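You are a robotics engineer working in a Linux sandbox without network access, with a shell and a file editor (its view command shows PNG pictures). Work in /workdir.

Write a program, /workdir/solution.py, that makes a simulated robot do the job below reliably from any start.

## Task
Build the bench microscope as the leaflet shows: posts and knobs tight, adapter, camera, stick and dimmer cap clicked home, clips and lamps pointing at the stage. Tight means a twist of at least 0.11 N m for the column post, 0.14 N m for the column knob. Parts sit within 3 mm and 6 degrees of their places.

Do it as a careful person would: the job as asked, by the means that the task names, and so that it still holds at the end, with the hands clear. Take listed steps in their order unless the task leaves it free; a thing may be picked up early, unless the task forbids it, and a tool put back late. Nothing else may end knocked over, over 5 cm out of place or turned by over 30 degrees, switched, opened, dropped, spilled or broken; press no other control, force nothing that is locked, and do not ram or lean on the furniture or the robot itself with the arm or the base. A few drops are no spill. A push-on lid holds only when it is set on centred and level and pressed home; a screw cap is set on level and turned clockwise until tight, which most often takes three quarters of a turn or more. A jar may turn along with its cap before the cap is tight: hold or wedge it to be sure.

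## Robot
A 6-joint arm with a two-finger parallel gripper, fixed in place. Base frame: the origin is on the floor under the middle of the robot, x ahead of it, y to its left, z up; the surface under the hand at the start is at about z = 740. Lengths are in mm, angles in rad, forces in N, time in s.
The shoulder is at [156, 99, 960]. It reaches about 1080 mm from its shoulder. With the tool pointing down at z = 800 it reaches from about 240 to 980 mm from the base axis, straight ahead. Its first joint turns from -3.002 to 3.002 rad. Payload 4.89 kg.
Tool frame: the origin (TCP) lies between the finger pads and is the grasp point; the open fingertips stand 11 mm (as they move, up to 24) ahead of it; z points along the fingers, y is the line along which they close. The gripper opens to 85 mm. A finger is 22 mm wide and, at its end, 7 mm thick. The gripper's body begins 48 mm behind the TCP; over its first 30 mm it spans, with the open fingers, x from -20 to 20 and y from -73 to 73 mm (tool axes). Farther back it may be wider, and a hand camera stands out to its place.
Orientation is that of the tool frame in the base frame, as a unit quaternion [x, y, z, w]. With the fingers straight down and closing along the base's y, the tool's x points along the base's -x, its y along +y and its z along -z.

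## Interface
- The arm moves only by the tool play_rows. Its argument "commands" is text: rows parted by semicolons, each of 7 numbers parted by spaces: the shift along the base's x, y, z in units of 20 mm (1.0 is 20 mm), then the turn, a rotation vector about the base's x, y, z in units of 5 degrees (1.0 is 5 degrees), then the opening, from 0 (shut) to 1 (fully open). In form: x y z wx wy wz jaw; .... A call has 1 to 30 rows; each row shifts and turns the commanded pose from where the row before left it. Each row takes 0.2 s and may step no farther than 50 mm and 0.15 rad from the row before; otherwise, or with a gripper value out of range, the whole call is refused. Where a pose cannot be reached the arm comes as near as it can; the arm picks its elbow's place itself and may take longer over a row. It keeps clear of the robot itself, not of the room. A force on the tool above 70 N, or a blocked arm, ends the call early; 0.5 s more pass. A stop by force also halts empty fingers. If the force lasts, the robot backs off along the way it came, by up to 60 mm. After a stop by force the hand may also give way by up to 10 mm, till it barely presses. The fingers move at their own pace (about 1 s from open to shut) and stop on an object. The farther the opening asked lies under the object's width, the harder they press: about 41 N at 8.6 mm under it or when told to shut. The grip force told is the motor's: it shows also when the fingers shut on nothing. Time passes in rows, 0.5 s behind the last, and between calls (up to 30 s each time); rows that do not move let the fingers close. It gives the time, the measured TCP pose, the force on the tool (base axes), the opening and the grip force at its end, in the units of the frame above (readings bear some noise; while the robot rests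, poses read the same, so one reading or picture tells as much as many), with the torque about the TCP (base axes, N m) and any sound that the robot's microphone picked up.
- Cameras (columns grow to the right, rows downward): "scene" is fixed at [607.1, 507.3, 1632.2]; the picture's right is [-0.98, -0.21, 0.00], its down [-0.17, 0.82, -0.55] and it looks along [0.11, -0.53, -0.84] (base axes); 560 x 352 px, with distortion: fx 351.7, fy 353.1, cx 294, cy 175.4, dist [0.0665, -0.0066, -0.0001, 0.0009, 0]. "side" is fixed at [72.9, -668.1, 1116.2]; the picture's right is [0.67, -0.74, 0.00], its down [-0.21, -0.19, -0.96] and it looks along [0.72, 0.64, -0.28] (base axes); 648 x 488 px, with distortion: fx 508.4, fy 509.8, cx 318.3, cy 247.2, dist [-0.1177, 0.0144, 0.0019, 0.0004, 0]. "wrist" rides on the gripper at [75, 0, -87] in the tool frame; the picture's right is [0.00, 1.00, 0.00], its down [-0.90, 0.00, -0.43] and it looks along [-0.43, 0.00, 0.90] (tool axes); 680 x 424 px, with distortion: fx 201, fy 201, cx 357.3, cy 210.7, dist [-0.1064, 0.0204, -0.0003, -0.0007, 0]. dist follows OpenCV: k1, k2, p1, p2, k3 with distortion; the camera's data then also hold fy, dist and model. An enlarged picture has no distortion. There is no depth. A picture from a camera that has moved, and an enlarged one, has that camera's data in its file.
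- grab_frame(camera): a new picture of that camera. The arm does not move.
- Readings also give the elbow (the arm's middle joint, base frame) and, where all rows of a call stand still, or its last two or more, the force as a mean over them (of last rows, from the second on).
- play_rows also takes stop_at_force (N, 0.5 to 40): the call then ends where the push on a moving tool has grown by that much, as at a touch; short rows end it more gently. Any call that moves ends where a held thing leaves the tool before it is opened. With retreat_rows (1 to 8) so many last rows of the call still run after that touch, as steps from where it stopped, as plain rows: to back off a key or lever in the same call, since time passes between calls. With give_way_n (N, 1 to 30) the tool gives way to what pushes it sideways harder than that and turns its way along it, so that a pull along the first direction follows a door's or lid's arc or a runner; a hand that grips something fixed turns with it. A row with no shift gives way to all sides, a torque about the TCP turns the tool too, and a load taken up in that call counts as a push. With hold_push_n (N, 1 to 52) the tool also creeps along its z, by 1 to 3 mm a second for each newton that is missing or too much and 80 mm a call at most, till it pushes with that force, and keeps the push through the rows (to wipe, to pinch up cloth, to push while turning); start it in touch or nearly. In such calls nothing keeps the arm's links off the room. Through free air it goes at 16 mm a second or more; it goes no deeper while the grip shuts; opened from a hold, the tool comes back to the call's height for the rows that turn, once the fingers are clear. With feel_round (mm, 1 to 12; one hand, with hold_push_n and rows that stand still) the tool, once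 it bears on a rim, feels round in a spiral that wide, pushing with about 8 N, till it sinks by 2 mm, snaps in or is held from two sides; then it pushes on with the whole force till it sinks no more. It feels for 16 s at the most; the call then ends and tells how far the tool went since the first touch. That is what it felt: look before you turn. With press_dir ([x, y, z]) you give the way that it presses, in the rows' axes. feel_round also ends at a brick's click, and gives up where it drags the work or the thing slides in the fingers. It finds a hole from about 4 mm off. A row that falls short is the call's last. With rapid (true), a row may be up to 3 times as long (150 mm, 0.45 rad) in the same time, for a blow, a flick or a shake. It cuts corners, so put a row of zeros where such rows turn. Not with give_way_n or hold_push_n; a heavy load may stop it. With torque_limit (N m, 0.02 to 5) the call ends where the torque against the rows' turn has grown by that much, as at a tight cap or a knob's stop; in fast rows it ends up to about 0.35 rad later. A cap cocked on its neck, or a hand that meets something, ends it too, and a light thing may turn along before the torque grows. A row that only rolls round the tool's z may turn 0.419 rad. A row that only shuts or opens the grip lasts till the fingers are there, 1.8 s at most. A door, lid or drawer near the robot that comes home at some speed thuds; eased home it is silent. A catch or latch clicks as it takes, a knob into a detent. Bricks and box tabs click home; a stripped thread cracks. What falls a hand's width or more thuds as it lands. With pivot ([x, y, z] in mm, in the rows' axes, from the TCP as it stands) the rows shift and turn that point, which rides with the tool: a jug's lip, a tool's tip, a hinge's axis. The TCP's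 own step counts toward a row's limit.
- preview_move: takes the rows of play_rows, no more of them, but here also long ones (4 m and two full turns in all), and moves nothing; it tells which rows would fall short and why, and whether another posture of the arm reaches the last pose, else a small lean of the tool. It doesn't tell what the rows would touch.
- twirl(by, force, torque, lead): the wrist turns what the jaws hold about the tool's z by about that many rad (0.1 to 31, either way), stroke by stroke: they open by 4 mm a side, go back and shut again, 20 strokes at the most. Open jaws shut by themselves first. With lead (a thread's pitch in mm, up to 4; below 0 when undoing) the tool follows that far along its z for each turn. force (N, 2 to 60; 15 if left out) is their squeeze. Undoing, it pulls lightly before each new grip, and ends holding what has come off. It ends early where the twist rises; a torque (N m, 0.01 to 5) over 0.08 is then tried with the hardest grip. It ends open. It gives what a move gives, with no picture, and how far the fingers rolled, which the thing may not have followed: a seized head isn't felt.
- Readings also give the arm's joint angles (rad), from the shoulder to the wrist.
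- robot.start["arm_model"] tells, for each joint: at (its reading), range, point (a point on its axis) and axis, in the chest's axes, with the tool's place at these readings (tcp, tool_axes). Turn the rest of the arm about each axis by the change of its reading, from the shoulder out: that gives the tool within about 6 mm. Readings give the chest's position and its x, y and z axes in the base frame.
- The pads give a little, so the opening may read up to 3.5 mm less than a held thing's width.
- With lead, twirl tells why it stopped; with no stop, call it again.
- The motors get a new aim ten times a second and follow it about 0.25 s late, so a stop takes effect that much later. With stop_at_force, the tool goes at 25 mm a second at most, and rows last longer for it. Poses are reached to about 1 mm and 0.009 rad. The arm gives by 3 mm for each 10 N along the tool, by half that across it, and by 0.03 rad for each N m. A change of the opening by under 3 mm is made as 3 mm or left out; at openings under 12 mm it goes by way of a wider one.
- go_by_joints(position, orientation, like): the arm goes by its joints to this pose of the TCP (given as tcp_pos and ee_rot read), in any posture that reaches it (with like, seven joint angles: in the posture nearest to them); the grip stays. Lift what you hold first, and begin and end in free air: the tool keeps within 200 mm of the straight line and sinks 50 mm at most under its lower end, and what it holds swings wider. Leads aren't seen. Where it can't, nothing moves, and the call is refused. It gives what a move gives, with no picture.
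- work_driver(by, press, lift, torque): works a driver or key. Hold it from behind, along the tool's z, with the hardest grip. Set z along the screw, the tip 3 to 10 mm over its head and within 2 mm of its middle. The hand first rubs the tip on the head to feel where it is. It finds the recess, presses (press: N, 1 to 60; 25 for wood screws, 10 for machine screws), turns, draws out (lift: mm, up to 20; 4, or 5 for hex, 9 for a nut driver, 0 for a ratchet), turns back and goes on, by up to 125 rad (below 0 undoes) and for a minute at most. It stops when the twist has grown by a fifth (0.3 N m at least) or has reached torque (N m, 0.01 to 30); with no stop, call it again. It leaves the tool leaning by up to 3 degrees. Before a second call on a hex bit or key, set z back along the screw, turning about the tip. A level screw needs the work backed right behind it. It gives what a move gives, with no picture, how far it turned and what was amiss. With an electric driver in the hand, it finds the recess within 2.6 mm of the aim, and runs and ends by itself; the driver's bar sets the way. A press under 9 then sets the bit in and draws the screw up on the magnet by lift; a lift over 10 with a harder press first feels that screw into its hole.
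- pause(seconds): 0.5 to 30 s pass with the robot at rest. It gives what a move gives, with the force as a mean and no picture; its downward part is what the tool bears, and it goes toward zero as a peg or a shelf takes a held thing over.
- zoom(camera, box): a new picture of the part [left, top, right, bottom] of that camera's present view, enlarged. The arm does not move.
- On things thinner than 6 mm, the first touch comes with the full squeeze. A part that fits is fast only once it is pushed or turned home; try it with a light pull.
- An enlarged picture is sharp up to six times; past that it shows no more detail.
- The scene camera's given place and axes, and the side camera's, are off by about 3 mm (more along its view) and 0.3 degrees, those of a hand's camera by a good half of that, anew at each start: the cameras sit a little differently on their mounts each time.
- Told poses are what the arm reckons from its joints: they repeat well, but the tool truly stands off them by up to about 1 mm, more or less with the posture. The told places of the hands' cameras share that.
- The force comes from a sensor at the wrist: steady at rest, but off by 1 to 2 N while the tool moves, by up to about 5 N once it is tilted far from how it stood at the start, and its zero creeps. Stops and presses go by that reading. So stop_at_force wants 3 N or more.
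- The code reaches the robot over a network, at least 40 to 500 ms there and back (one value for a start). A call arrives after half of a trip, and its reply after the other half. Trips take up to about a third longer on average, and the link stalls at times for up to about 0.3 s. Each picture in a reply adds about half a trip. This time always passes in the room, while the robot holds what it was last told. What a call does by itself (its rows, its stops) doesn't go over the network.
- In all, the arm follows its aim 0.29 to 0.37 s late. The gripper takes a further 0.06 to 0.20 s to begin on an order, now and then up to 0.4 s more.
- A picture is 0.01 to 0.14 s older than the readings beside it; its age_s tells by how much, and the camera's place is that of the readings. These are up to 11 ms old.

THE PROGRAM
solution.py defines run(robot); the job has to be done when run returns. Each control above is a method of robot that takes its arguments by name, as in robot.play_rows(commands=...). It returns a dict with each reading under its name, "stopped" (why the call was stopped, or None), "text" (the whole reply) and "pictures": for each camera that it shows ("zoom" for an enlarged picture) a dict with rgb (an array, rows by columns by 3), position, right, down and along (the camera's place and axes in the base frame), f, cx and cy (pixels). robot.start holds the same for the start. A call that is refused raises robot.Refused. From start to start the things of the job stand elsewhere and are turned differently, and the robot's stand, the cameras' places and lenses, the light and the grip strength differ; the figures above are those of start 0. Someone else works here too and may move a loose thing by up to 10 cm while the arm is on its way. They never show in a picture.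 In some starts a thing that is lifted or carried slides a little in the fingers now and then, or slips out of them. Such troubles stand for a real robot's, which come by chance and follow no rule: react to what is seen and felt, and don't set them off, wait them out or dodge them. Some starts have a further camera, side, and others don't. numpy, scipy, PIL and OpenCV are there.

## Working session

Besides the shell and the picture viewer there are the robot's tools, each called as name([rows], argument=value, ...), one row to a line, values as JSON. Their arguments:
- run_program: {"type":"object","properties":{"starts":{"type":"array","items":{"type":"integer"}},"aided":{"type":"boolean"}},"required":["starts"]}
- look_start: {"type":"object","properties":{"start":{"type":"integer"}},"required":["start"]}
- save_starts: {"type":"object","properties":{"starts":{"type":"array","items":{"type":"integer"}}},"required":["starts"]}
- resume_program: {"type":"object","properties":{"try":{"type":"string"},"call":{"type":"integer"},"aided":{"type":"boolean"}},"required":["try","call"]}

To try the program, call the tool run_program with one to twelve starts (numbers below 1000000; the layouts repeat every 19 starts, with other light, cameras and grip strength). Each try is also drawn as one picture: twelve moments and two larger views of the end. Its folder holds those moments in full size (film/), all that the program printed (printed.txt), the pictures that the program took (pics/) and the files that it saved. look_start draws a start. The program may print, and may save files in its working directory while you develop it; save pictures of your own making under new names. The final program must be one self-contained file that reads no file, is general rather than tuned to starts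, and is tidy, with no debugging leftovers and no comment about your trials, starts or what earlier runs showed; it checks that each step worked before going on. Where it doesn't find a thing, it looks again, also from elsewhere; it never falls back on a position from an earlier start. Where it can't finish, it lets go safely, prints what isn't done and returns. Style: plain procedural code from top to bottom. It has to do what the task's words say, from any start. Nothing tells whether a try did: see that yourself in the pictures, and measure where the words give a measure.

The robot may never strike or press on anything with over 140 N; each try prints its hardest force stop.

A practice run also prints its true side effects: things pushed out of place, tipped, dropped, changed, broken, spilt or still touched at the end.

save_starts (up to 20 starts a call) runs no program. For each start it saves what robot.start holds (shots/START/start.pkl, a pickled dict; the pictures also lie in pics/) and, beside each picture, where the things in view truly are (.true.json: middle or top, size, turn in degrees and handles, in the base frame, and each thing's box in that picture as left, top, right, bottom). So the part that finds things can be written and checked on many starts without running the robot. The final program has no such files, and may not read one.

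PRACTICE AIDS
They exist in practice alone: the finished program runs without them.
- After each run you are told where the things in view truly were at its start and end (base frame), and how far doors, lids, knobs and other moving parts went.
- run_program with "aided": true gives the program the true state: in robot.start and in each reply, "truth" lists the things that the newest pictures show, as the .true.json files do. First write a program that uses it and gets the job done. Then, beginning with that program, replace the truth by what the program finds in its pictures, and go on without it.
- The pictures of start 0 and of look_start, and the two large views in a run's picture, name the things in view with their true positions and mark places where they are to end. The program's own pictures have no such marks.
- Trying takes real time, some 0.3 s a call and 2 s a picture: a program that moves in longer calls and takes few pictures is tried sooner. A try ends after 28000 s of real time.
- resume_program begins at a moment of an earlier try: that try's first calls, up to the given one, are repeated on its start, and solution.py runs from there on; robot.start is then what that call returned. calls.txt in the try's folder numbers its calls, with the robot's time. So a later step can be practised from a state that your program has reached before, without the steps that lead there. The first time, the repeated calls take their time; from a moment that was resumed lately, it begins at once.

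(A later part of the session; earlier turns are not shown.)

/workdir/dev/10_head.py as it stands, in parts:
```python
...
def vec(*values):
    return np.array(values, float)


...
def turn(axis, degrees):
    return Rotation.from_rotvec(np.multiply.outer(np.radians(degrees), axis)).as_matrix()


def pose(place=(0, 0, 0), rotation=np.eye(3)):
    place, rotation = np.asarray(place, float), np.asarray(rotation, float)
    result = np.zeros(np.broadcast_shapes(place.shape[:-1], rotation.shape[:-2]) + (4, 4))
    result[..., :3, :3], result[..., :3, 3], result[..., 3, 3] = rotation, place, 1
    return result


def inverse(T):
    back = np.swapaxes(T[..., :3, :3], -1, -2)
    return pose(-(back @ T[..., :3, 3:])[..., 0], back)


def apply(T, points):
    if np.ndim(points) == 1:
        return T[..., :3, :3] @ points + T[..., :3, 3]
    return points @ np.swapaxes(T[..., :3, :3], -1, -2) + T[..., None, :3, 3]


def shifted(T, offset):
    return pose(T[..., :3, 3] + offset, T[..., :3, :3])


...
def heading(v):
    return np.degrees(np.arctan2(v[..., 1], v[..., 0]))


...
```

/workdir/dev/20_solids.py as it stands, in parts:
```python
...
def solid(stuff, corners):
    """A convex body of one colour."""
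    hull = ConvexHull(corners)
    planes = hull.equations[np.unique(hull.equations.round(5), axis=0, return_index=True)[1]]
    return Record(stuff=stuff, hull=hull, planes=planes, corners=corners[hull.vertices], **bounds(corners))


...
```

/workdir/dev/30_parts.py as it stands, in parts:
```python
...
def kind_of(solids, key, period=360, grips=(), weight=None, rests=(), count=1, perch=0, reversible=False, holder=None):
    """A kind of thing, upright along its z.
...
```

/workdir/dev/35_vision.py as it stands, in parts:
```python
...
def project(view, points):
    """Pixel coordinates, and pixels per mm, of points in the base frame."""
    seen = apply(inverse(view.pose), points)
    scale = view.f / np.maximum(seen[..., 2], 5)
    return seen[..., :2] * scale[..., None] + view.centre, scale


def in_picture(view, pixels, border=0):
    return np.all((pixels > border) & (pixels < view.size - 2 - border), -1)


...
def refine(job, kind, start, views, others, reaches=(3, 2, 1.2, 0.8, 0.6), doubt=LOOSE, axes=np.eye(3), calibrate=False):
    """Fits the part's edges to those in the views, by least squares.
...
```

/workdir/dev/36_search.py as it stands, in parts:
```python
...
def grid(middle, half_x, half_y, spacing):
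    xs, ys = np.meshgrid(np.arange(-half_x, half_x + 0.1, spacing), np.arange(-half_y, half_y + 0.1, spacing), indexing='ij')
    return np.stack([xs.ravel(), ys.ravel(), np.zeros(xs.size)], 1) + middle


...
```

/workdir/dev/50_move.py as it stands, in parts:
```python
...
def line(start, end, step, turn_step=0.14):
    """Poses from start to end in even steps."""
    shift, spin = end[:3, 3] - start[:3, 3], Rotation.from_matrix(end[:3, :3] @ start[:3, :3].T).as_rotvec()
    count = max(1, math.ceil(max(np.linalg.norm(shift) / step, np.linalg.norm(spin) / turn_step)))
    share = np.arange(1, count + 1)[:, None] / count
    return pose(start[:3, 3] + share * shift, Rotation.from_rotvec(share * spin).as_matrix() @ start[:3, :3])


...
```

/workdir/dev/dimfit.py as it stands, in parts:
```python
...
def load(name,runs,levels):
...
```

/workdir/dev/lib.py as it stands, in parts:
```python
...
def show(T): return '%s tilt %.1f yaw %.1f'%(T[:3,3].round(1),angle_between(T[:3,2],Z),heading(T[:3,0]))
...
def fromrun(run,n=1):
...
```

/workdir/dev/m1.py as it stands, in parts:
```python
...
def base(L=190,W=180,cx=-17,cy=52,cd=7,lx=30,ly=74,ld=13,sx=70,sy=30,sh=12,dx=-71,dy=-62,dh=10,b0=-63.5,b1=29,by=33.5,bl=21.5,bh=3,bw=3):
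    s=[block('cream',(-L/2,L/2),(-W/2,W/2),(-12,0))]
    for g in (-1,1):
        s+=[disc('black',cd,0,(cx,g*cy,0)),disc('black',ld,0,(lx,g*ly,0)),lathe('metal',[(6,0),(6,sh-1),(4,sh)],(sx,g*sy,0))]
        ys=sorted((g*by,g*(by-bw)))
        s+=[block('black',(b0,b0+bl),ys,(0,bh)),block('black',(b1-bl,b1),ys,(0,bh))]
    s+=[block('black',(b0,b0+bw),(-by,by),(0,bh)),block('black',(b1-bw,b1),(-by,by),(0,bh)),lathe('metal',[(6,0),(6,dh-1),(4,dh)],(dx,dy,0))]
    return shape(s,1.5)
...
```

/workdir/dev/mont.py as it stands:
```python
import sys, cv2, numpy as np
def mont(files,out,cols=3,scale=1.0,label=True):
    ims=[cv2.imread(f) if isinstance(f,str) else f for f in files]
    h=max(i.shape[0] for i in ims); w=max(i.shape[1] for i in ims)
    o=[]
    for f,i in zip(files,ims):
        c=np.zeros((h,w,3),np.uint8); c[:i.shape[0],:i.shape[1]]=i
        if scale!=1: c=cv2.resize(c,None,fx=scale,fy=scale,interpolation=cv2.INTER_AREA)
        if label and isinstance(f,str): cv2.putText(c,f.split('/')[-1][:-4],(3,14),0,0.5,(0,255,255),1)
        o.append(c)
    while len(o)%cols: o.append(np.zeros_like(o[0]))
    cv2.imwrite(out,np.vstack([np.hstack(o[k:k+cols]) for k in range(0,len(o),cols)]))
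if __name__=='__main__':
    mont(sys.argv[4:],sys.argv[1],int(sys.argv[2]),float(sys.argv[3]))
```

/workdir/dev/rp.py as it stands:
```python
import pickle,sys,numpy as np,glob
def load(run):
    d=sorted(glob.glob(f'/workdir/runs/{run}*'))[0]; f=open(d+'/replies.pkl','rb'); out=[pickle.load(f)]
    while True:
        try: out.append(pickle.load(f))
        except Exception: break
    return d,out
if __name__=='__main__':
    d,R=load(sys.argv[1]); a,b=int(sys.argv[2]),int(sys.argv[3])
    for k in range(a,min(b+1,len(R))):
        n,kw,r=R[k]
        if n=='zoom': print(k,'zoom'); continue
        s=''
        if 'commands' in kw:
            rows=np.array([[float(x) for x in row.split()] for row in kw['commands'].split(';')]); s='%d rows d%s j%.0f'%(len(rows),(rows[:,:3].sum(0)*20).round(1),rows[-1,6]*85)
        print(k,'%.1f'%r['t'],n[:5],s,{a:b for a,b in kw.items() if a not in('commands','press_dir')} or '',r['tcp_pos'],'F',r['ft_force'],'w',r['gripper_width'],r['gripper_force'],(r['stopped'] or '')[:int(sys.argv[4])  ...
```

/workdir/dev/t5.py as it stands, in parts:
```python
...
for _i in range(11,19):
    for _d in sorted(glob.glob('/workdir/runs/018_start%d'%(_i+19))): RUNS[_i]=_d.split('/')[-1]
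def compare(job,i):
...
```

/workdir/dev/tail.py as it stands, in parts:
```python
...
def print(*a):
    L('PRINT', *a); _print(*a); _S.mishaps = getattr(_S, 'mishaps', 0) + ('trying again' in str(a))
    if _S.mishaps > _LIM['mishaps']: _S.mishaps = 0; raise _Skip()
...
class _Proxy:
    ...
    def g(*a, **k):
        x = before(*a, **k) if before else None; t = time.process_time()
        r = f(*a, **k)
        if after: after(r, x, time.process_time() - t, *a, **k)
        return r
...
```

```bash
cd /workdir/dev; cat 50_move.py; ls ../runs/037_start108 | head -50; python - <<'E'
import json,glob
for f in sorted(glob.glob('/workdir/shots/0/pics/*.true.json'))[:3]:
    j=json.load(open(f)); print(f, [ (t.get('name')) for t in (j if isinstance(j,list) else j.get('things',[]))])
E
```

```text
# ---------------------------------------------------------------- moving

TALLEST = 125


class Mishap(Exception):
    """A step did not go as planned."""


def note(job, reply):
    job.tool = pose(reply['tcp_pos'], Rotation.from_quat(reply['ee_rot']).as_matrix())
    job.width, job.force = reply['gripper_width'], np.array(reply['ft_force'], float)
    job.clicked = job.clicked or 'snap' in str(reply.get('heard'))
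    return reply['stopped']


def play(job, path, **options):
    """Runs through poses, one to a row; returns why it stopped, or None."""
    for first in range(0, len(path), 30):
        poses = np.array([job.aim, *path[first:first + 30]])
        turns = Rotation.from_matrix(poses[1:, :3, :3] @ np.swapaxes(poses[:-1, :3, :3], 1, 2)).as_rotvec()
        rows = np.column_stack([np.diff(poses[:, :3, 3], axis=0) / 20, np.degrees(turns) / 5, np.full(len(turns), job.jaw / 85)])
        stopped = note(job, job.robot.play_rows(commands='; '.join(' '.join(f'{v:.4f}' for v in row) for row in rows), **options))
        astray = np.linalg.norm(job.tool[:3, 3] - poses[-1, :3, 3]) > 8 and 'hold_push_n' not in options
        job.aim = job.tool if stopped or astray or 'hold_push_n' in options else poses[-1]
        if job.held and (job.width < 1.5 < job.held.pinch.width - 1 or 'left the tool' in str(stopped)):
            name, job.held, job.stale = job.held.kind.name, None, True
            raise Mishap(f'the {name} slipped out of the fingers')
        if stopped or astray:
            return stopped or 'the arm fell short'
    return None


def line(start, end, step, turn_step=0.14):
    """Poses from start to end in even steps."""
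    shift, spin = end[:3, 3] - start[:3, 3], Rotation.from_matrix(end[:3, :3] @ start[:3, :3].T).as_rotvec()
    count = max(1, math.ceil(max(np.linalg.norm(shift) / step, np.linalg.norm(spin) / turn_step)))
    share = np.arange(1, count + 1)[:, None] / count
    return pose(start[:3, 3] + share * shift, Rotation.from_rotvec(share * spin).as_matrix() @ start[:3, :3])


def route(job, start, end):
    """Poses along an easy swing of the joints, with a gentle start and stop."""
    first, last = joints_for(job.arm, np.array([start, end]))[0]
    for count in range(2, 120):
        pace = np.minimum(np.minimum(np.arange(1, count + 1), np.arange(count, 0, -1)), 3)
        share = np.r_[0, np.cumsum(pace)][:, None] / pace.sum()
        path = arm_points(job.arm, first + share * (last - first))[-1]
        path[:, :3, 3] += (1 - share) * (start[:3, 3] - path[0, :3, 3]) + share * (end[:3, 3] - path[-1, :3, 3])
        path[:, 2, 3] = start[2, 3] + share[:, 0] * (end[2, 3] - start[2, 3])
        turns = Rotation.from_matrix(path[1:, :3, :3] @ np.swapaxes(path[:-1, :3, :3], 1, 2)).magnitude()
        if turns.max() < 0.145 and np.linalg.norm(np.diff(path[:, :3, 3], axis=0), axis=1).max() < 48:
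            break
    return path


def lift_needed(job, tools, jaw, tallest=TALLEST):
    """How much higher the tool would have to be to pass over everything, and over the tallest part wherever it is."""
    points = [apply(tools, hand_points(round(job.width), True)), link_points(job, tools)]
    if job.held:
        points.append(apply(tools @ job.held.grip, job.held.kind.points[::4]) - 3 * Z)
    else:
        points.append(apply(tools, hand_points(jaw, True)))
    points = np.concatenate(points, -2)
    return np.maximum(15 - headroom(job, room(job), points)[..., -1], job.table + tallest - points[..., 2].min(-1))


def raised(job, tool, level):
    """The pose lifted to a level, and drawn in as far as the arm's reach asks."""
    tool = shifted(tool, max(level - tool[2, 3], 0) * Z)
    tools = shifted(tool, -np.outer(np.arange(0, 120, 5), unit(tool[:3, 3] * (1, 1, 0))))
    return tools[np.argmax(joints_for(job.arm, tools)[1])]


def travel(job, target, jaw=85):
    """Goes to a pose: up as far as needed, across and down. An empty hand opens to jaw on the way."""
    path = route(job, job.aim, target)
    path = np.vstack([path[:1]] + [line(a, b, 14, 0.08) for a, b in zip(path, path[1:])])
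    lift = lift_needed(job, path, jaw)
    level = np.max((path[:, 2, 3] + lift)[lift > 3], initial=0)
    start, end = raised(job, job.aim, level), raised(job, target, level)
    if start[2, 3] > job.aim[2, 3] + 1:
        go(job, line(job.aim, start, 25))
    job.jaw = job.jaw if job.held else jaw
    down = [end] + [*line(end, target, 25)] * int(end[2, 3] > target[2, 3] + 1)
    go(job, [*route(job, job.aim, end)[1:], *down, target])


def go(job, path):
    stopped = play(job, path)
    if stopped:
        raise Mishap(stopped)


def hover(job, tool, jaw=85):
    """Goes to high over a pose."""
    travel(job, raised(job, tool, tool[2, 3] + max(lift_needed(job, tool, jaw), 30)), jaw)


def steer(job, tool, *heights):
    """Comes down over a pose by stages, each taking out the error that the last has left; tells whether the way was free."""
    for stage, height in enumerate(heights):
        job.aim = shifted(job.tool, (tool - job.tool)[:3, 3] * (1, 1, 0) * 0.4 * (stage > 0))
        if play(job, line(job.aim, shifted(tool, min(height, job.aim[2, 3] - tool[2, 3]) * Z), 4.5, 0.03), stop_at_force=4.5):
            return False
    return True


def come_down(job, tool, height):
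    """Comes down from hovering, well in line before anything is near; tells whether the way was free."""
    clear = max(lift_needed(job, tool, round(job.jaw), 0), height + 8)
    if np.linalg.norm(job.tool[:2, 3] - tool[:2, 3]) > 6:
        go(job, line(job.aim, shifted(tool, max(clear, lift_needed(job, tool, round(job.jaw))) * Z), 10, 0.06))
    return steer(job, tool, clear, clear - 8, *[height] * int(clear > height + 9))


def lower(job, tool, *stages):
    """Goes straight down until it touches; each stage is a height over the pose and the mm per row till there."""
    for height, pace in stages:
        drop = job.aim[2, 3] - tool[2, 3] - height
        if drop > 0.3 and play(job, line(job.aim, shifted(job.aim, -drop * Z), pace), stop_at_force=4.5):
            break
    return job.tool[2, 3] - tool[2, 3]


def set_jaw(job, opening):
    job.jaw = opening
    play(job, [job.aim])


def rise(job):
    """Goes straight up until the hand is clear of everything; lets go of what turns out to be held fast."""
    start, tug = job.aim, shifted(job.aim, np.outer([1, 2.5, 4, 5.5, 8, 12, 16], Z))
    if job.held and all(play(job, tug, stop_at_force=force) for force in (8, 11)):
        play(job, [start])
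        name = job.held.kind.name
        release(job, start @ job.held.grip, min(job.width + 10, 85))
        raise Mishap(f'the {name} does not come free')
    go(job, line(job.aim, raised(job, job.aim, job.aim[2, 3] + max(lift_needed(job, job.aim, round(job.jaw)), 5)), 20))


calls.txt
film
film.png
log.txt
pics
printed.txt
replies.pkl
solution.py
state00.pkl
state01.pkl
state02.pkl
state03.pkl
state04.pkl
state05.pkl
state06.pkl
state07.pkl
stock1.pkl
stock10.pkl
stock2.pkl
stock3.pkl
stock4.pkl
stock5.pkl
stock6.pkl
stock7.pkl
stock8.pkl
stock9.pkl
/workdir/shots/0/pics/000_scene.true.json ['stage plate', 'stage clip', 'spacer tube', 'stage clip', 'spacer tube', 'lens arm', 'ring light', 'zoom lens', 'small monitor', 'side lamp', 'side lamp', 'column post', 'column post', 'column knob', 'column knob', 'mount adapter']
/workdir/shots/0/pics/000_side.true.json ['stage plate', 'stage clip', 'spacer tube', 'stage clip', 'spacer tube', 'lens arm', 'ring light', 'zoom lens', 'small monitor', 'side lamp', 'side lamp', 'column post', 'column post', 'column knob', 'column knob', 'mount adapter']
/workdir/shots/0/pics/000_wrist.true.json ['stage plate', 'stage clip', 'spacer tube', 'stage clip', 'spacer tube', 'lens arm', 'ring light', 'zoom lens', 'small monitor', 'side lamp', 'side lamp', 'column post', 'column post', 'column knob', 'column knob', 'mount adapter']
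```

View /workdir/start0/pics/000_side.png

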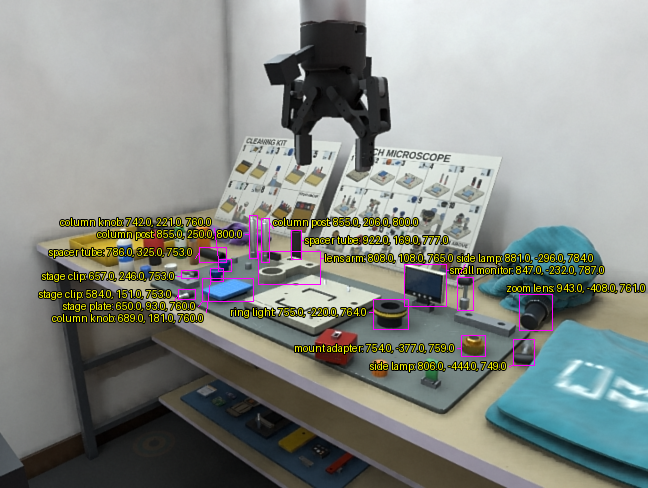

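```bash
cd /workdir/dev; export OMP_NUM_THREADS=1 OPENBLAS_NUM_THREADS=1; cat > e.py <<'E'
from lib import *
job=fromrun('037_start108',3)
b=job.base.pose
print(show(b), show(job.slabs[0].pose))
ims=[]
for v in job.views:
    p=project(v,apply(b,vec(260,50,-26)))[0]
    if in_picture(v,p,20):
        im=cv2.resize(v.image[:,:,::-1],None,fx=1,fy=1).copy()
        for x,c in ((240,(0,0,255)),(280,(0,255,0)),(320,(255,0,0))):
            P=np.array([[x,y,-26] for y in range(-300,500,4)],float)
            for a in project(v,apply(b,P))[0]: cv2.circle(im,(int(a[0]),int(a[1])),1,c,-1)
        ims.append(im); print(v.image.shape, v.pose[:3,3]-b[:3,3])
ims=ims[:4]
while len(ims)<4: ims.append(ims[0]*0)
cv2.imwrite('/tmp/a.png',np.vstack([np.hstack(ims[:2]),np.hstack(ims[2:4])]))
E
python e.py
```

```text
[570.  -71.3 767. ] tilt 0.0 yaw 0.0 [584.2 -71.1 749. ] tilt 0.0 yaw 0.0
(423, 680, 3) [132.57486031 -44.89568071 291.79941134]
(423, 680, 3) [132.77485037 134.70423898 291.89939097]
(423, 680, 3) [132.57480634 315.10397616 291.99932865]
```

View /tmp/a.png

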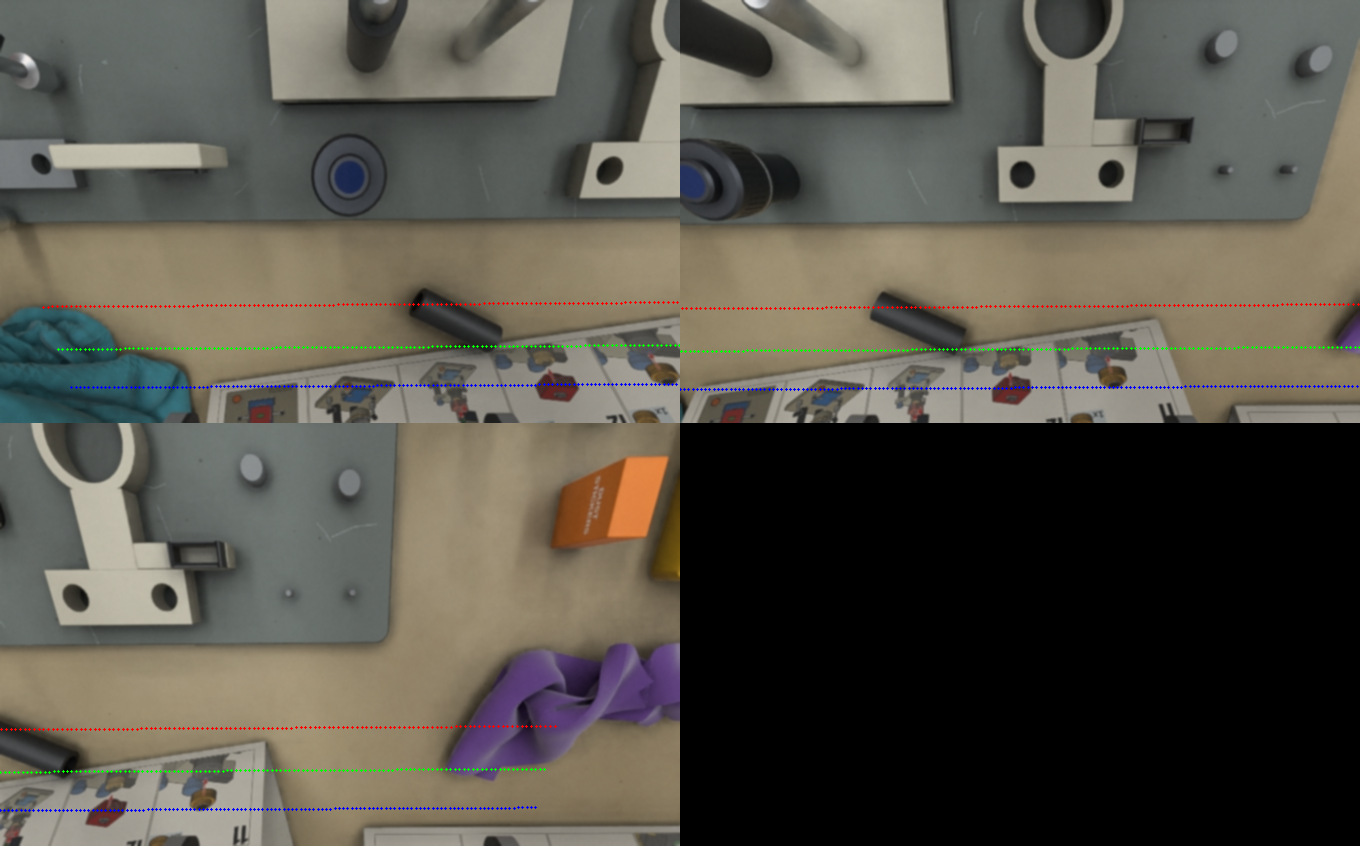

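```bash
cd /workdir/dev; export OMP_NUM_THREADS=1 OPENBLAS_NUM_THREADS=1; cat > e.py <<'E'
from lib import *
import sys
rows=[]
for s in range(98,117):
    run=('036' if s<108 else '037')+'_start%d'%s
    job=fromrun(run,1); b=job.slabs[0].pose
    xs,ys=np.meshgrid(np.arange(140,380,1.6),np.arange(-400,560,1.6),indexing='ij')
    P=apply(b,np.stack([xs,ys,0*xs-8],-1).reshape(-1,3))
    im=np.zeros((len(P),3),np.uint8); best=np.full(len(P),1e9)
    for v in job.views:
        uv=project(v,P)[0]; ok=in_picture(v,uv,2); d=np.linalg.norm(P-v.pose[:3,3],axis=1); ok&=d<best
        im[ok]=v.image[uv[ok,1].astype(int),uv[ok,0].astype(int)][:,::-1]; best[ok]=d[ok]
    im=im.reshape(*xs.shape,3)[::-1,::-1].copy()
    for x in (226,300): cv2.line(im,(0,int((380-x)/1.6)),(600,int((380-x)/1.6)),(0,0,255),1)
    cv2.putText(im,'%d'%(s%19),(5,20),0,0.7,(0,255,255),2); rows.append(im)
rows+= [rows[0]*0]*(21-len(rows))
cv2.imwrite('/tmp/a.png',np.hstack([np.vstack(rows[k*7:k*7+7]) for k in range(3)]))
E
python e.py
```

```text
(no output)
```

View /tmp/a.png

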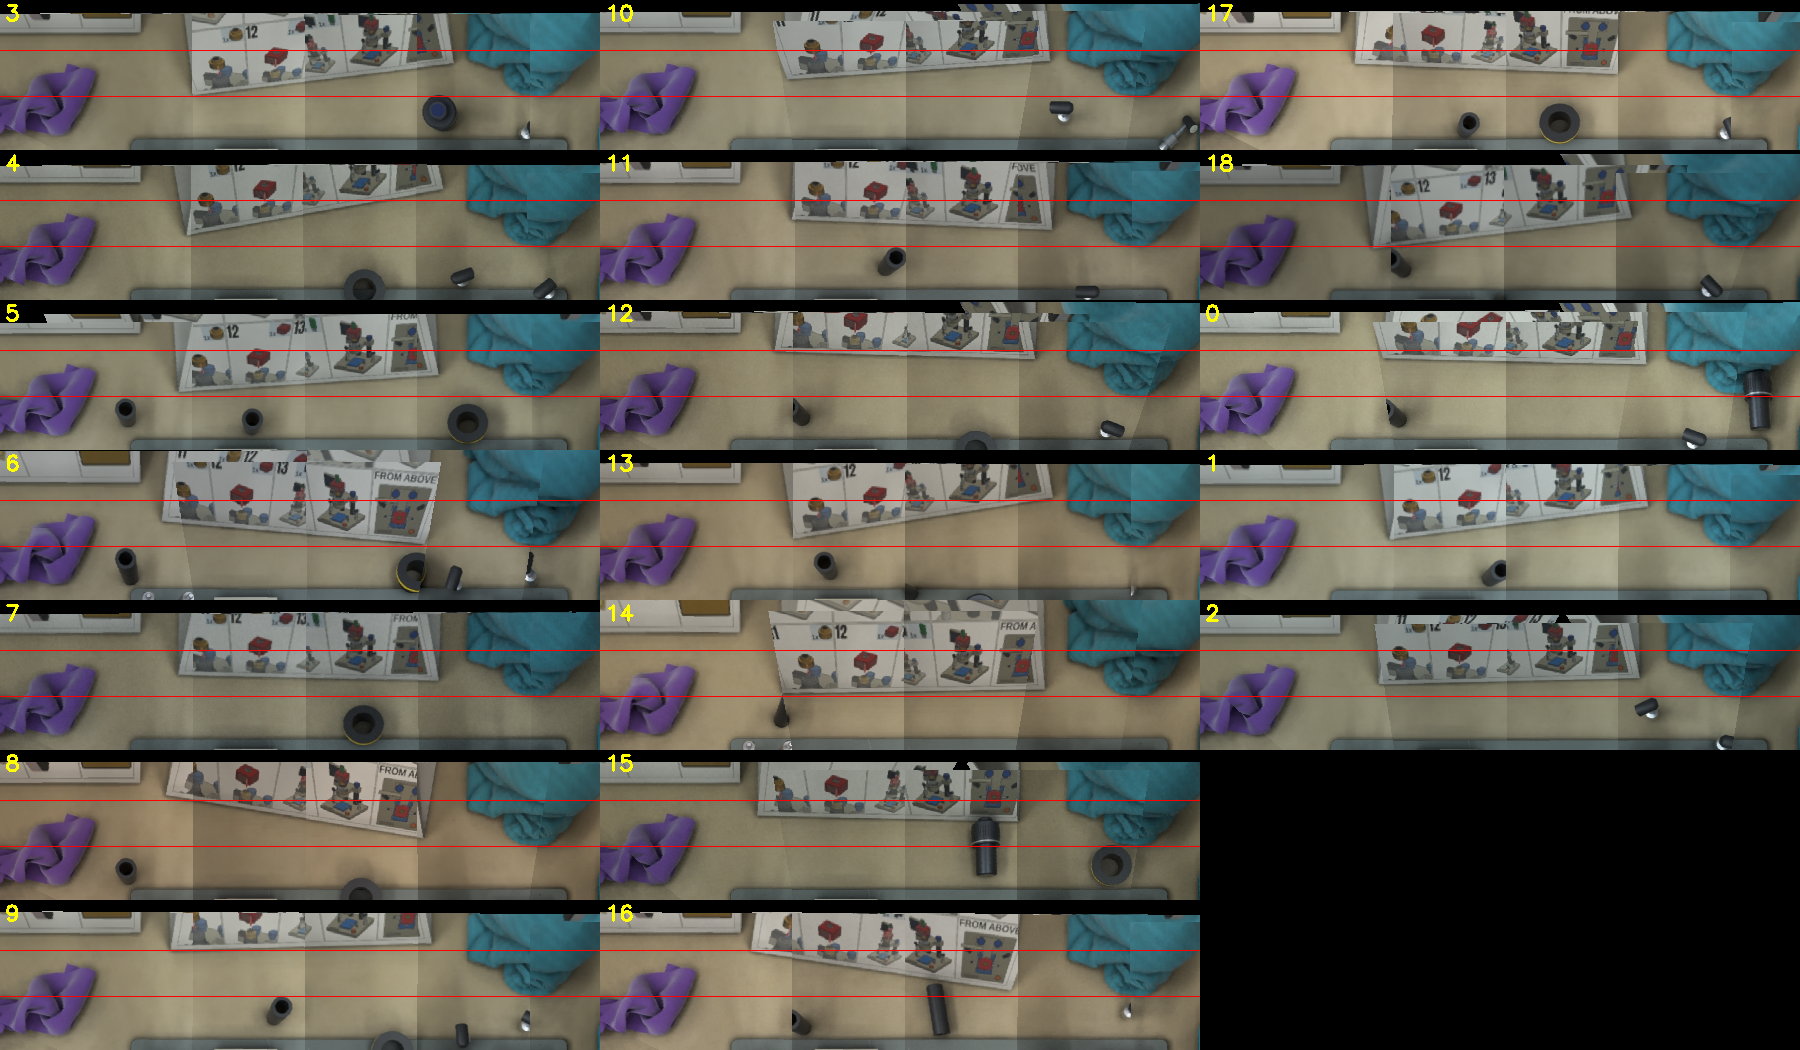

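```bash
cd /workdir/dev; export OMP_NUM_THREADS=1 OPENBLAS_NUM_THREADS=1; cat 20_solids.py; python - <<'E'
import cv2
a=cv2.imread('/workdir/shots/0/pics/000_side.png') if 1 else 0
import glob; print(glob.glob('/workdir/shots/0/pics/*'))
b=cv2.imread('/workdir/shots/0/pics/000_scene.png')
A=cv2.resize(a[120:320,200:540],None,fx=3,fy=3,interpolation=cv2.INTER_CUBIC); B=cv2.resize(b,None,fx=1020/560,fy=1020/560,interpolation=cv2.INTER_CUBIC)
import numpy as np
cv2.imwrite('/tmp/a.png',np.vstack([A,B]))
E
```

```text
# ---------------------------------------------------------------- solids

def solid(stuff, corners):
    """A convex body of one colour."""
    hull = ConvexHull(corners)
    planes = hull.equations[np.unique(hull.equations.round(5), axis=0, return_index=True)[1]]
    return Record(stuff=stuff, hull=hull, planes=planes, corners=corners[hull.vertices], **bounds(corners))


def bounds(corners):
    middle = (corners.min(0) + corners.max(0)) / 2
    return dict(middle=middle, radius=np.linalg.norm(corners - middle, axis=1).max())


def lathe(stuff, profile, at=(0, 0, 0), lean=np.eye(3), sides=36):
    """A body of revolution; the profile lists (diameter, height)."""
    a = np.arange(sides) * 2 * math.pi / sides
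    rings = [np.stack([d / 2 * np.cos(a), d / 2 * np.sin(a), np.full(sides, z)], 1) for d, z in profile]
    return solid(stuff, np.vstack(rings) @ lean.T + at)


def rod(stuff, diameter, low, high, at=(0, 0, 0)):
    return lathe(stuff, [(diameter, low), (diameter, high)], at)


def disc(stuff, diameter, at, lean=np.eye(3)):
    """A hole or mark on a face, seen as a flat patch."""
    return lathe(stuff, [(diameter, -0.12), (diameter, 0.12)], at, lean)


def block(stuff, xs, ys, zs, rounding=0.0):
    """A box, its upright edges rounded."""
    arc = np.radians(np.linspace(0, 90, 5))
    plan = [(x + sx * rounding * (math.cos(t) - 1), y + sy * rounding * (math.sin(t) - 1))
            for x, sx in zip(sorted(xs), (-1, 1)) for y, sy in zip(sorted(ys), (-1, 1)) for t in arc]
    return solid(stuff, np.unique([(x, y, z) for x, y in plan for z in zs], axis=0).astype(float))


def depth_outside(solids, points):
    """For each point roughly its distance from the solids, negative inside."""
    depth = np.full(points.shape[:-1], np.inf)
    for s in solids:
        depth = np.minimum(depth, (points @ s.planes[:, :3].T + s.planes[:, 3]).max(-1))
    return depth


def hidden(solids, points, eye, margin=-0.05):
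    """Which points the solids, grown by the margin, hide from the eye."""
    result = np.zeros(len(points), bool)
    rays = eye - points
    way = unit(rays)
    for s in solids:
        to_middle = s.middle - points
        near = np.sum(to_middle ** 2, 1) - np.sum(to_middle * way, 1) ** 2 < (s.radius + abs(margin)) ** 2
        near &= ~result
        if near.any():
            gap = points[near] @ s.planes[:, :3].T + s.planes[:, 3] - margin
            speed = rays[near] @ s.planes[:, :3].T
            t = -gap / np.where(np.abs(speed) < 1e-9, 1e-9, speed)
            enter = np.where(speed <= -1e-9, t, 0).max(1)
            leave = np.where(speed > -1e-9, t, 1).min(1)
            result[near] = np.maximum(enter, 0) < np.minimum(leave, 1)
    return result


def edge_samples(body, spacing, random):
    """Rows of: a point on an edge, the edge's direction and the normals of its two faces."""
    hull = body.hull
    face, k = np.nonzero(hull.neighbors > np.arange(len(hull.neighbors))[:, None])
    left, right = hull.equations[face, :3], hull.equations[hull.neighbors[face, k], :3]
    a, b = hull.points[hull.simplices[face, (k + 1) % 3]], hull.points[hull.simplices[face, (k + 2) % 3]]
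    counts = (np.linalg.norm(b - a, axis=1) / spacing + random.random(len(a))).astype(int)
    counts[np.sum(left * right, 1) > 0.99999] = 0
    t = np.concatenate([(np.arange(n) + 0.5) / max(n, 1) for n in counts])[:, None]
    rows = np.repeat(np.hstack([a, b - a, left, right]), counts, 0)
    return np.hstack([rows[:, :3] + t * rows[:, 3:6], unit(rows[:, 3:6]), rows[:, 6:]])


def skin_samples(body, spacing, random):
    """Rows of: a point on the surface, its normal and the index of its colour."""
    triangles = body.hull.points[body.hull.simplices]
    areas = np.linalg.norm(np.cross(triangles[:, 1] - triangles[:, 0], triangles[:, 2] - triangles[:, 0]), axis=1) / 2
    faces = random.choice(len(areas), int(areas.sum() / spacing ** 2) + 2, p=areas / areas.sum())
    points = np.einsum('nk,nkc->nc', random.dirichlet(np.ones(3), len(faces)), triangles[faces])
    return np.column_stack([points, body.hull.equations[faces, :3], np.full(len(faces), STUFFS.index(body.stuff))])


def shape(solids):
    """Samples the edges and the skin of a set of solids."""
    corners = np.vstack([s.corners for s in solids])
    spacing = math.sqrt(bounds(corners)['radius']) / 6
    random = np.random.default_rng(0)
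    edges, skin = [], []
    for body in solids:
        others = [s for s in solids if s is not body]
        alike = [s for s in others if s.stuff == body.stuff]
        rows = edge_samples(body, spacing, random)
        point, left, right = rows[:, :3], rows[:, 6:9], rows[:, 9:]
        seam = np.minimum(depth_outside(alike, point + 0.3 * left - 0.15 * right),
                          depth_outside(alike, point + 0.3 * right - 0.15 * left)) < 0
        edges.append(rows[(depth_outside(others, point) > -0.05) & ~seam])
        rows = skin_samples(body, 2.2 * spacing, random)
        skin.append(rows[depth_outside(others, rows[:, :3]) > 0.01])
    edges, skin = np.vstack(edges), np.vstack(skin)
    return Record(solids=solids, edges=edges, skin=skin, crease=np.sum(edges[:, 6:9] * edges[:, 9:], 1) < 0.5,
                  points=np.vstack([edges[:, :3], skin[:, :3]]), corners=corners[ConvexHull(corners).vertices],
                  **bounds(corners))


def spread(index, count):
    return index[np.linspace(0, len(index) - 1, count).astype(int)] if len(index) else index


def outline(kind, eye, limit):
    """The edge samples that show from the eye, which is given in the part's frame."""
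    rays = eye - kind.edges[:, :3]
    left, right = np.sum(rays * kind.edges[:, 6:9], 1) > 0, np.sum(rays * kind.edges[:, 9:], 1) > 0
    return unhidden(kind, kind.edges[(left != right) | (kind.crease & left)], eye, limit)


def frontality(kind, eye):
    """For each skin sample, the cosine of the angle at which the eye sees it."""
    return np.sum(unit(eye - kind.skin[:, :3]) * kind.skin[:, 3:6], 1)


def facing(kind, eye, limit, least=0.4):
    """The skin samples that show from the eye."""
    return unhidden(kind, kind.skin[frontality(kind, eye) > least], eye, limit)


def unhidden(kind, samples, eye, limit):
    samples = spread(samples, min(len(samples), 2 * limit))
    samples = samples[~hidden(kind.solids, samples[:, :3], eye)]
    return spread(samples, min(len(samples), limit))


['/workdir/shots/0/pics/000_wrist.true.json', '/workdir/shots/0/pics/000_scene.png', '/workdir/shots/0/pics/000_side.true.json', '/workdir/shots/0/pics/000_wrist.json', '/workdir/shots/0/pics/000_scene.json', '/workdir/shots/0/pics/000_scene.true.json', '/workdir/shots/0/pics/000_wrist.png', '/workdir/shots/0/pics/000_side.json', '/workdir/shots/0/pics/000_side.png']
```

View /tmp/a.png

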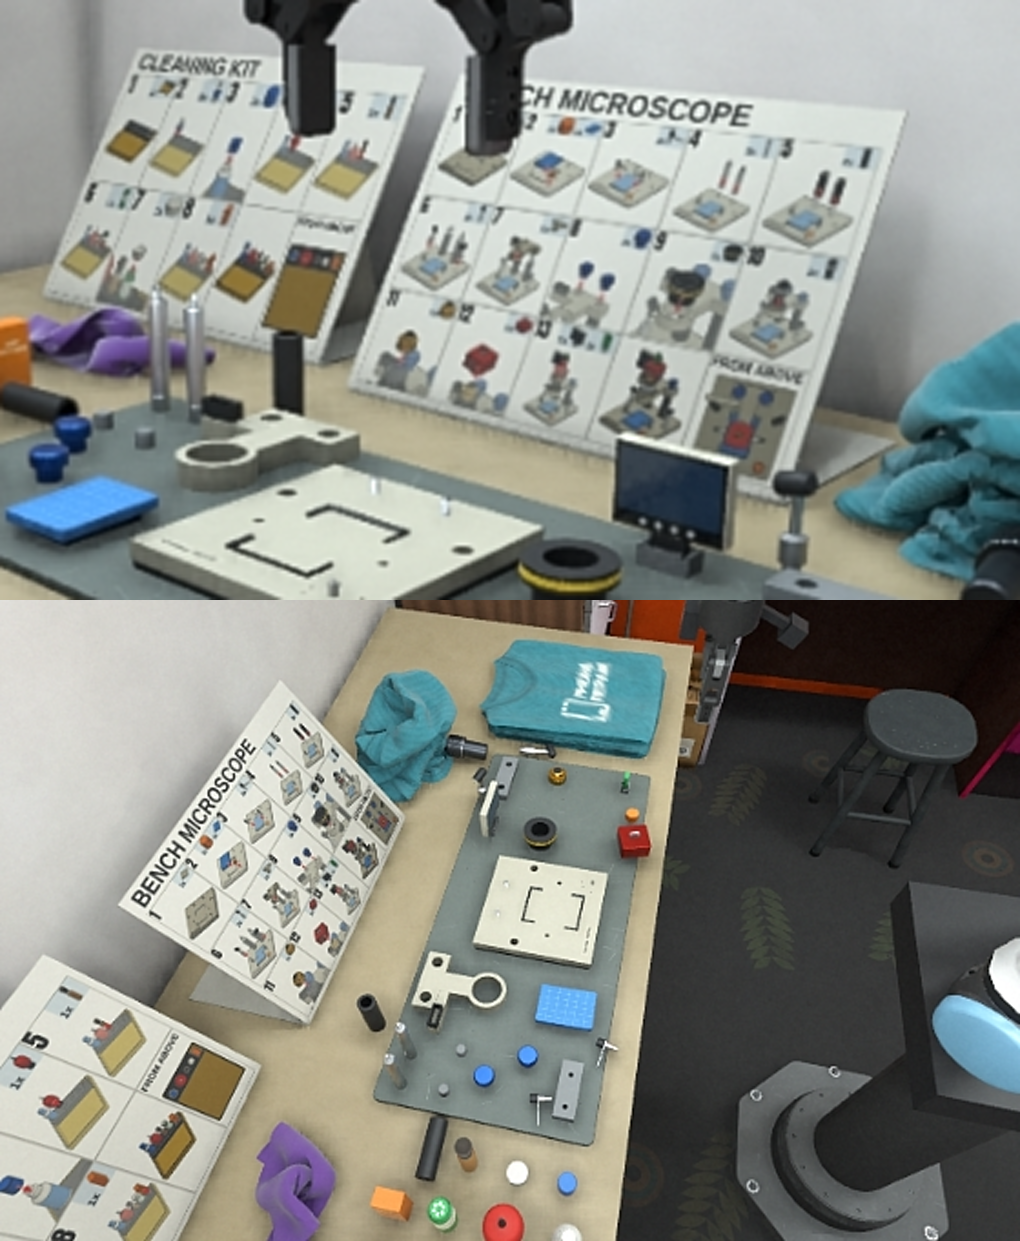

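```bash
cd /workdir/dev; export OMP_NUM_THREADS=1 OPENBLAS_NUM_THREADS=1; cat > e.py <<'E'
import json,cv2,numpy as np
def ray(cam,uv):
    j=json.load(open(f'/workdir/shots/0/pics/000_{cam}.json'))
    K=np.array([[j['f'],0,j['cx']],[0,j['fy'],j['cy']],[0,0,1]])
    n=cv2.undistortPoints(np.array([[uv]],float),K,np.array(j['dist'],float)).ravel()
    d=np.array(j['right'])*n[0]+np.array(j['down'])*n[1]+np.array(j['along']); return np.array(j['position']),d/np.linalg.norm(d)
P={}
for n,a,b in (('TR',(501.3,156.3),(153.5,43.7)),('TL',(354,144),(65.1,167.8)),('BL',(316.3,250.3),(168.3,233.1)),('BR',(463,287.3),(223.2,121.6))):
    A=np.zeros((3,3));B=np.zeros(3)
    for o,d in (ray('side',a),ray('scene',b)):
        M=np.eye(3)-np.outer(d,d);A+=M;B+=M@o
    P[n]=np.linalg.solve(A,B);print(n,P[n].round(0))
for a,b in (('TR','TL'),('BR','BL'),('TR','BR'),('TL','BL')): d=P[a]-P[b]; print(a,b,d.round(0),np.linalg.norm(d).round(0))
E
python e.py
```

```text
TR [1158. -231. 1005.]
TL [1170.  188. 1004.]
BL [1024.  191.  738.]
BR [1010. -229.  739.]
TR TL [ -12. -419.    2.] 419.0
BR BL [ -14. -420.    1.] 421.0
TR BR [148.  -2. 267.] 305.0
TL BL [146.  -4. 266.] 304.0
```

```bash
cd /workdir/dev; export OMP_NUM_THREADS=1 OPENBLAS_NUM_THREADS=1; cat > e.py <<'E'
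from lib import *
import sys
K=kind_of([solid('any', np.array([(x, y, z) for x, z in ((0, 0), (60, 108), (150, 0)) for y in (-210, 210)], float))], 0)
rows=[]
for s in range(98,117):
    run=('036' if s<108 else '037')+'_start%d'%s
    job=fromrun(run,1); b=job.slabs[0].pose; t=time.time()
    beside=shifted(b,-8*Z)
    starts = pose(grid(vec(280, 25, 0), 30, 40, 20)[:, None], turn(Z, [-6,0,6])).reshape(-1,4,4)
    starts = pose(grid(vec(275, 25, 0), 30, 30, 30)[:, None], turn(Z, [-6,6])).reshape(-1,4,4)
    flat=vec(30, 30, 0.01, 0.01, 0.01, 8)
    fits=[refine(job,K,beside@st,job.views,[],(25,20,12,8,4,2,1),flat) for st in starts]
    fits.sort(key=lambda f:-f.edges); f=fits[0]
    print(s%19,'%.1fs'%(time.time()-t),' | '.join('%.2f %s y%.1f'%(f.edges,(inverse(b)@f.pose)[:2,3].round(0),heading(f.pose[:3,0])) for f in fits[:1]+[g for g in fits if np.abs(g.pose-fits[0].pose).max()>3][:2]))
    xs,ys=np.meshgrid(np.arange(140,380,1.6),np.arange(-400,560,1.6),indexing='ij')
    P=apply(b,np.stack([xs,ys,0*xs-8],-1).reshape(-1,3))
    im=np.zeros((len(P),3),np.uint8); best=np.full(len(P),1e9)
    for v in job.views:
        uv=project(v,P)[0]; ok=in_picture(v,uv,2); d=np.linalg.norm(P-v.pose[:3,3],axis=1); ok&=d<best
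        im[ok]=v.image[uv[ok,1].astype(int),uv[ok,0].astype(int)][:,::-1]; best[ok]=d[ok]
    im=im.reshape(*xs.shape,3)[::-1,::-1].copy()
    for q in apply(inverse(b)@f.pose,np.array([(0,y,0) for y in np.linspace(-210,210,15)])): cv2.circle(im,(int((560-q[1])/1.6),int((380-q[0])/1.6)),1,(0,0,255),-1)
    cv2.putText(im,'%d'%(s%19),(5,20),0,0.7,(0,255,255),2); rows.append(im)
rows+= [rows[0]*0]*(21-len(rows))
cv2.imwrite('/tmp/a.png',np.hstack([np.vstack(rows[k*7:k*7+7]) for k in range(3)]))
E
python e.py
```

```text
3 0.8s 0.72 [252.  41.] y6.9 | 0.68 [251.  54.] y6.9 | 0.63 [257.   5.] y6.9
4 0.7s 0.74 [279.  57.] y9.9 | 0.67 [286.  21.] y9.9 | 0.66 [290.  -4.] y10.0
5 0.8s 0.74 [246.  65.] y3.6 | 0.65 [248.  28.] y3.6 | 0.61 [250.   1.] y3.6
6 0.8s 0.64 [245.  61.] y-4.9 | 0.61 [242.  28.] y-4.9 | 0.56 [239.  -4.] y-4.9
7 0.8s 0.78 [255.  64.] y-1.3 | 0.65 [254.  28.] y-1.2 | 0.65 [254.  26.] y-1.2
8 0.8s 0.60 [268.  62.] y-9.3 | 0.54 [262.  24.] y-9.3 | 0.51 [258.  -2.] y-9.3
9 0.8s 0.81 [304.  76.] y1.5 | 0.74 [305.  57.] y1.5 | 0.73 [305.  46.] y1.5
10 0.8s 0.74 [267.  47.] y3.9 | 0.69 [269.  20.] y3.9 | 0.69 [269.  20.] y3.9
11 0.8s 0.74 [260.  44.] y-2.2 | 0.71 [261.  53.] y-2.2 | 0.69 [259.  24.] y-2.2
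12 0.8s 0.82 [290.  73.] y-1.7 | 0.70 [289.  22.] y-1.7 | 0.69 [288. -13.] y-1.7
13 0.8s 0.72 [270.  41.] y8.8 | 0.67 [273.  22.] y8.8 | 0.67 [273.  22.] y8.8
14 0.8s 0.31 [238.  32.] y2.6 | 0.30 [239.  -5.] y3.0 | 0.29 [242.  56.] y4.1
15 0.8s 0.56 [269.  61.] y-1.2 | 0.54 [268.  49.] y-1.2 | 0.51 [268.  23.] y-1.2
16 0.8s 0.54 [257.  47.] y-8.3 | 0.52 [253.  22.] y-8.3 | 0.48 [249.  -5.] y-8.3
17 0.8s 0.66 [268.  66.] y-2.3 | 0.62 [267.  53.] y-2.3 | 0.59 [266.  19.] y-2.3
18 0.8s 0.64 [249.  54.] y6.6 | 0.61 [257. -11.] y6.6 | 0.61 [253.  15.] y6.6
0 0.8s 0.79 [281.  55.] y-1.3 | 0.71 [280.  22.] y-1.3 | 0.71 [280.  22.] y-1.3
1 1.2s 0.70 [262.  50.] y7.1 | 0.63 [266.  21.] y7.1 | 0.59 [270.  -9.] y7.1
2 0.9s 0.76 [250.  65.] y1.4 | 0.68 [251.  27.] y1.4 | 0.67 [251.  21.] y1.4
```

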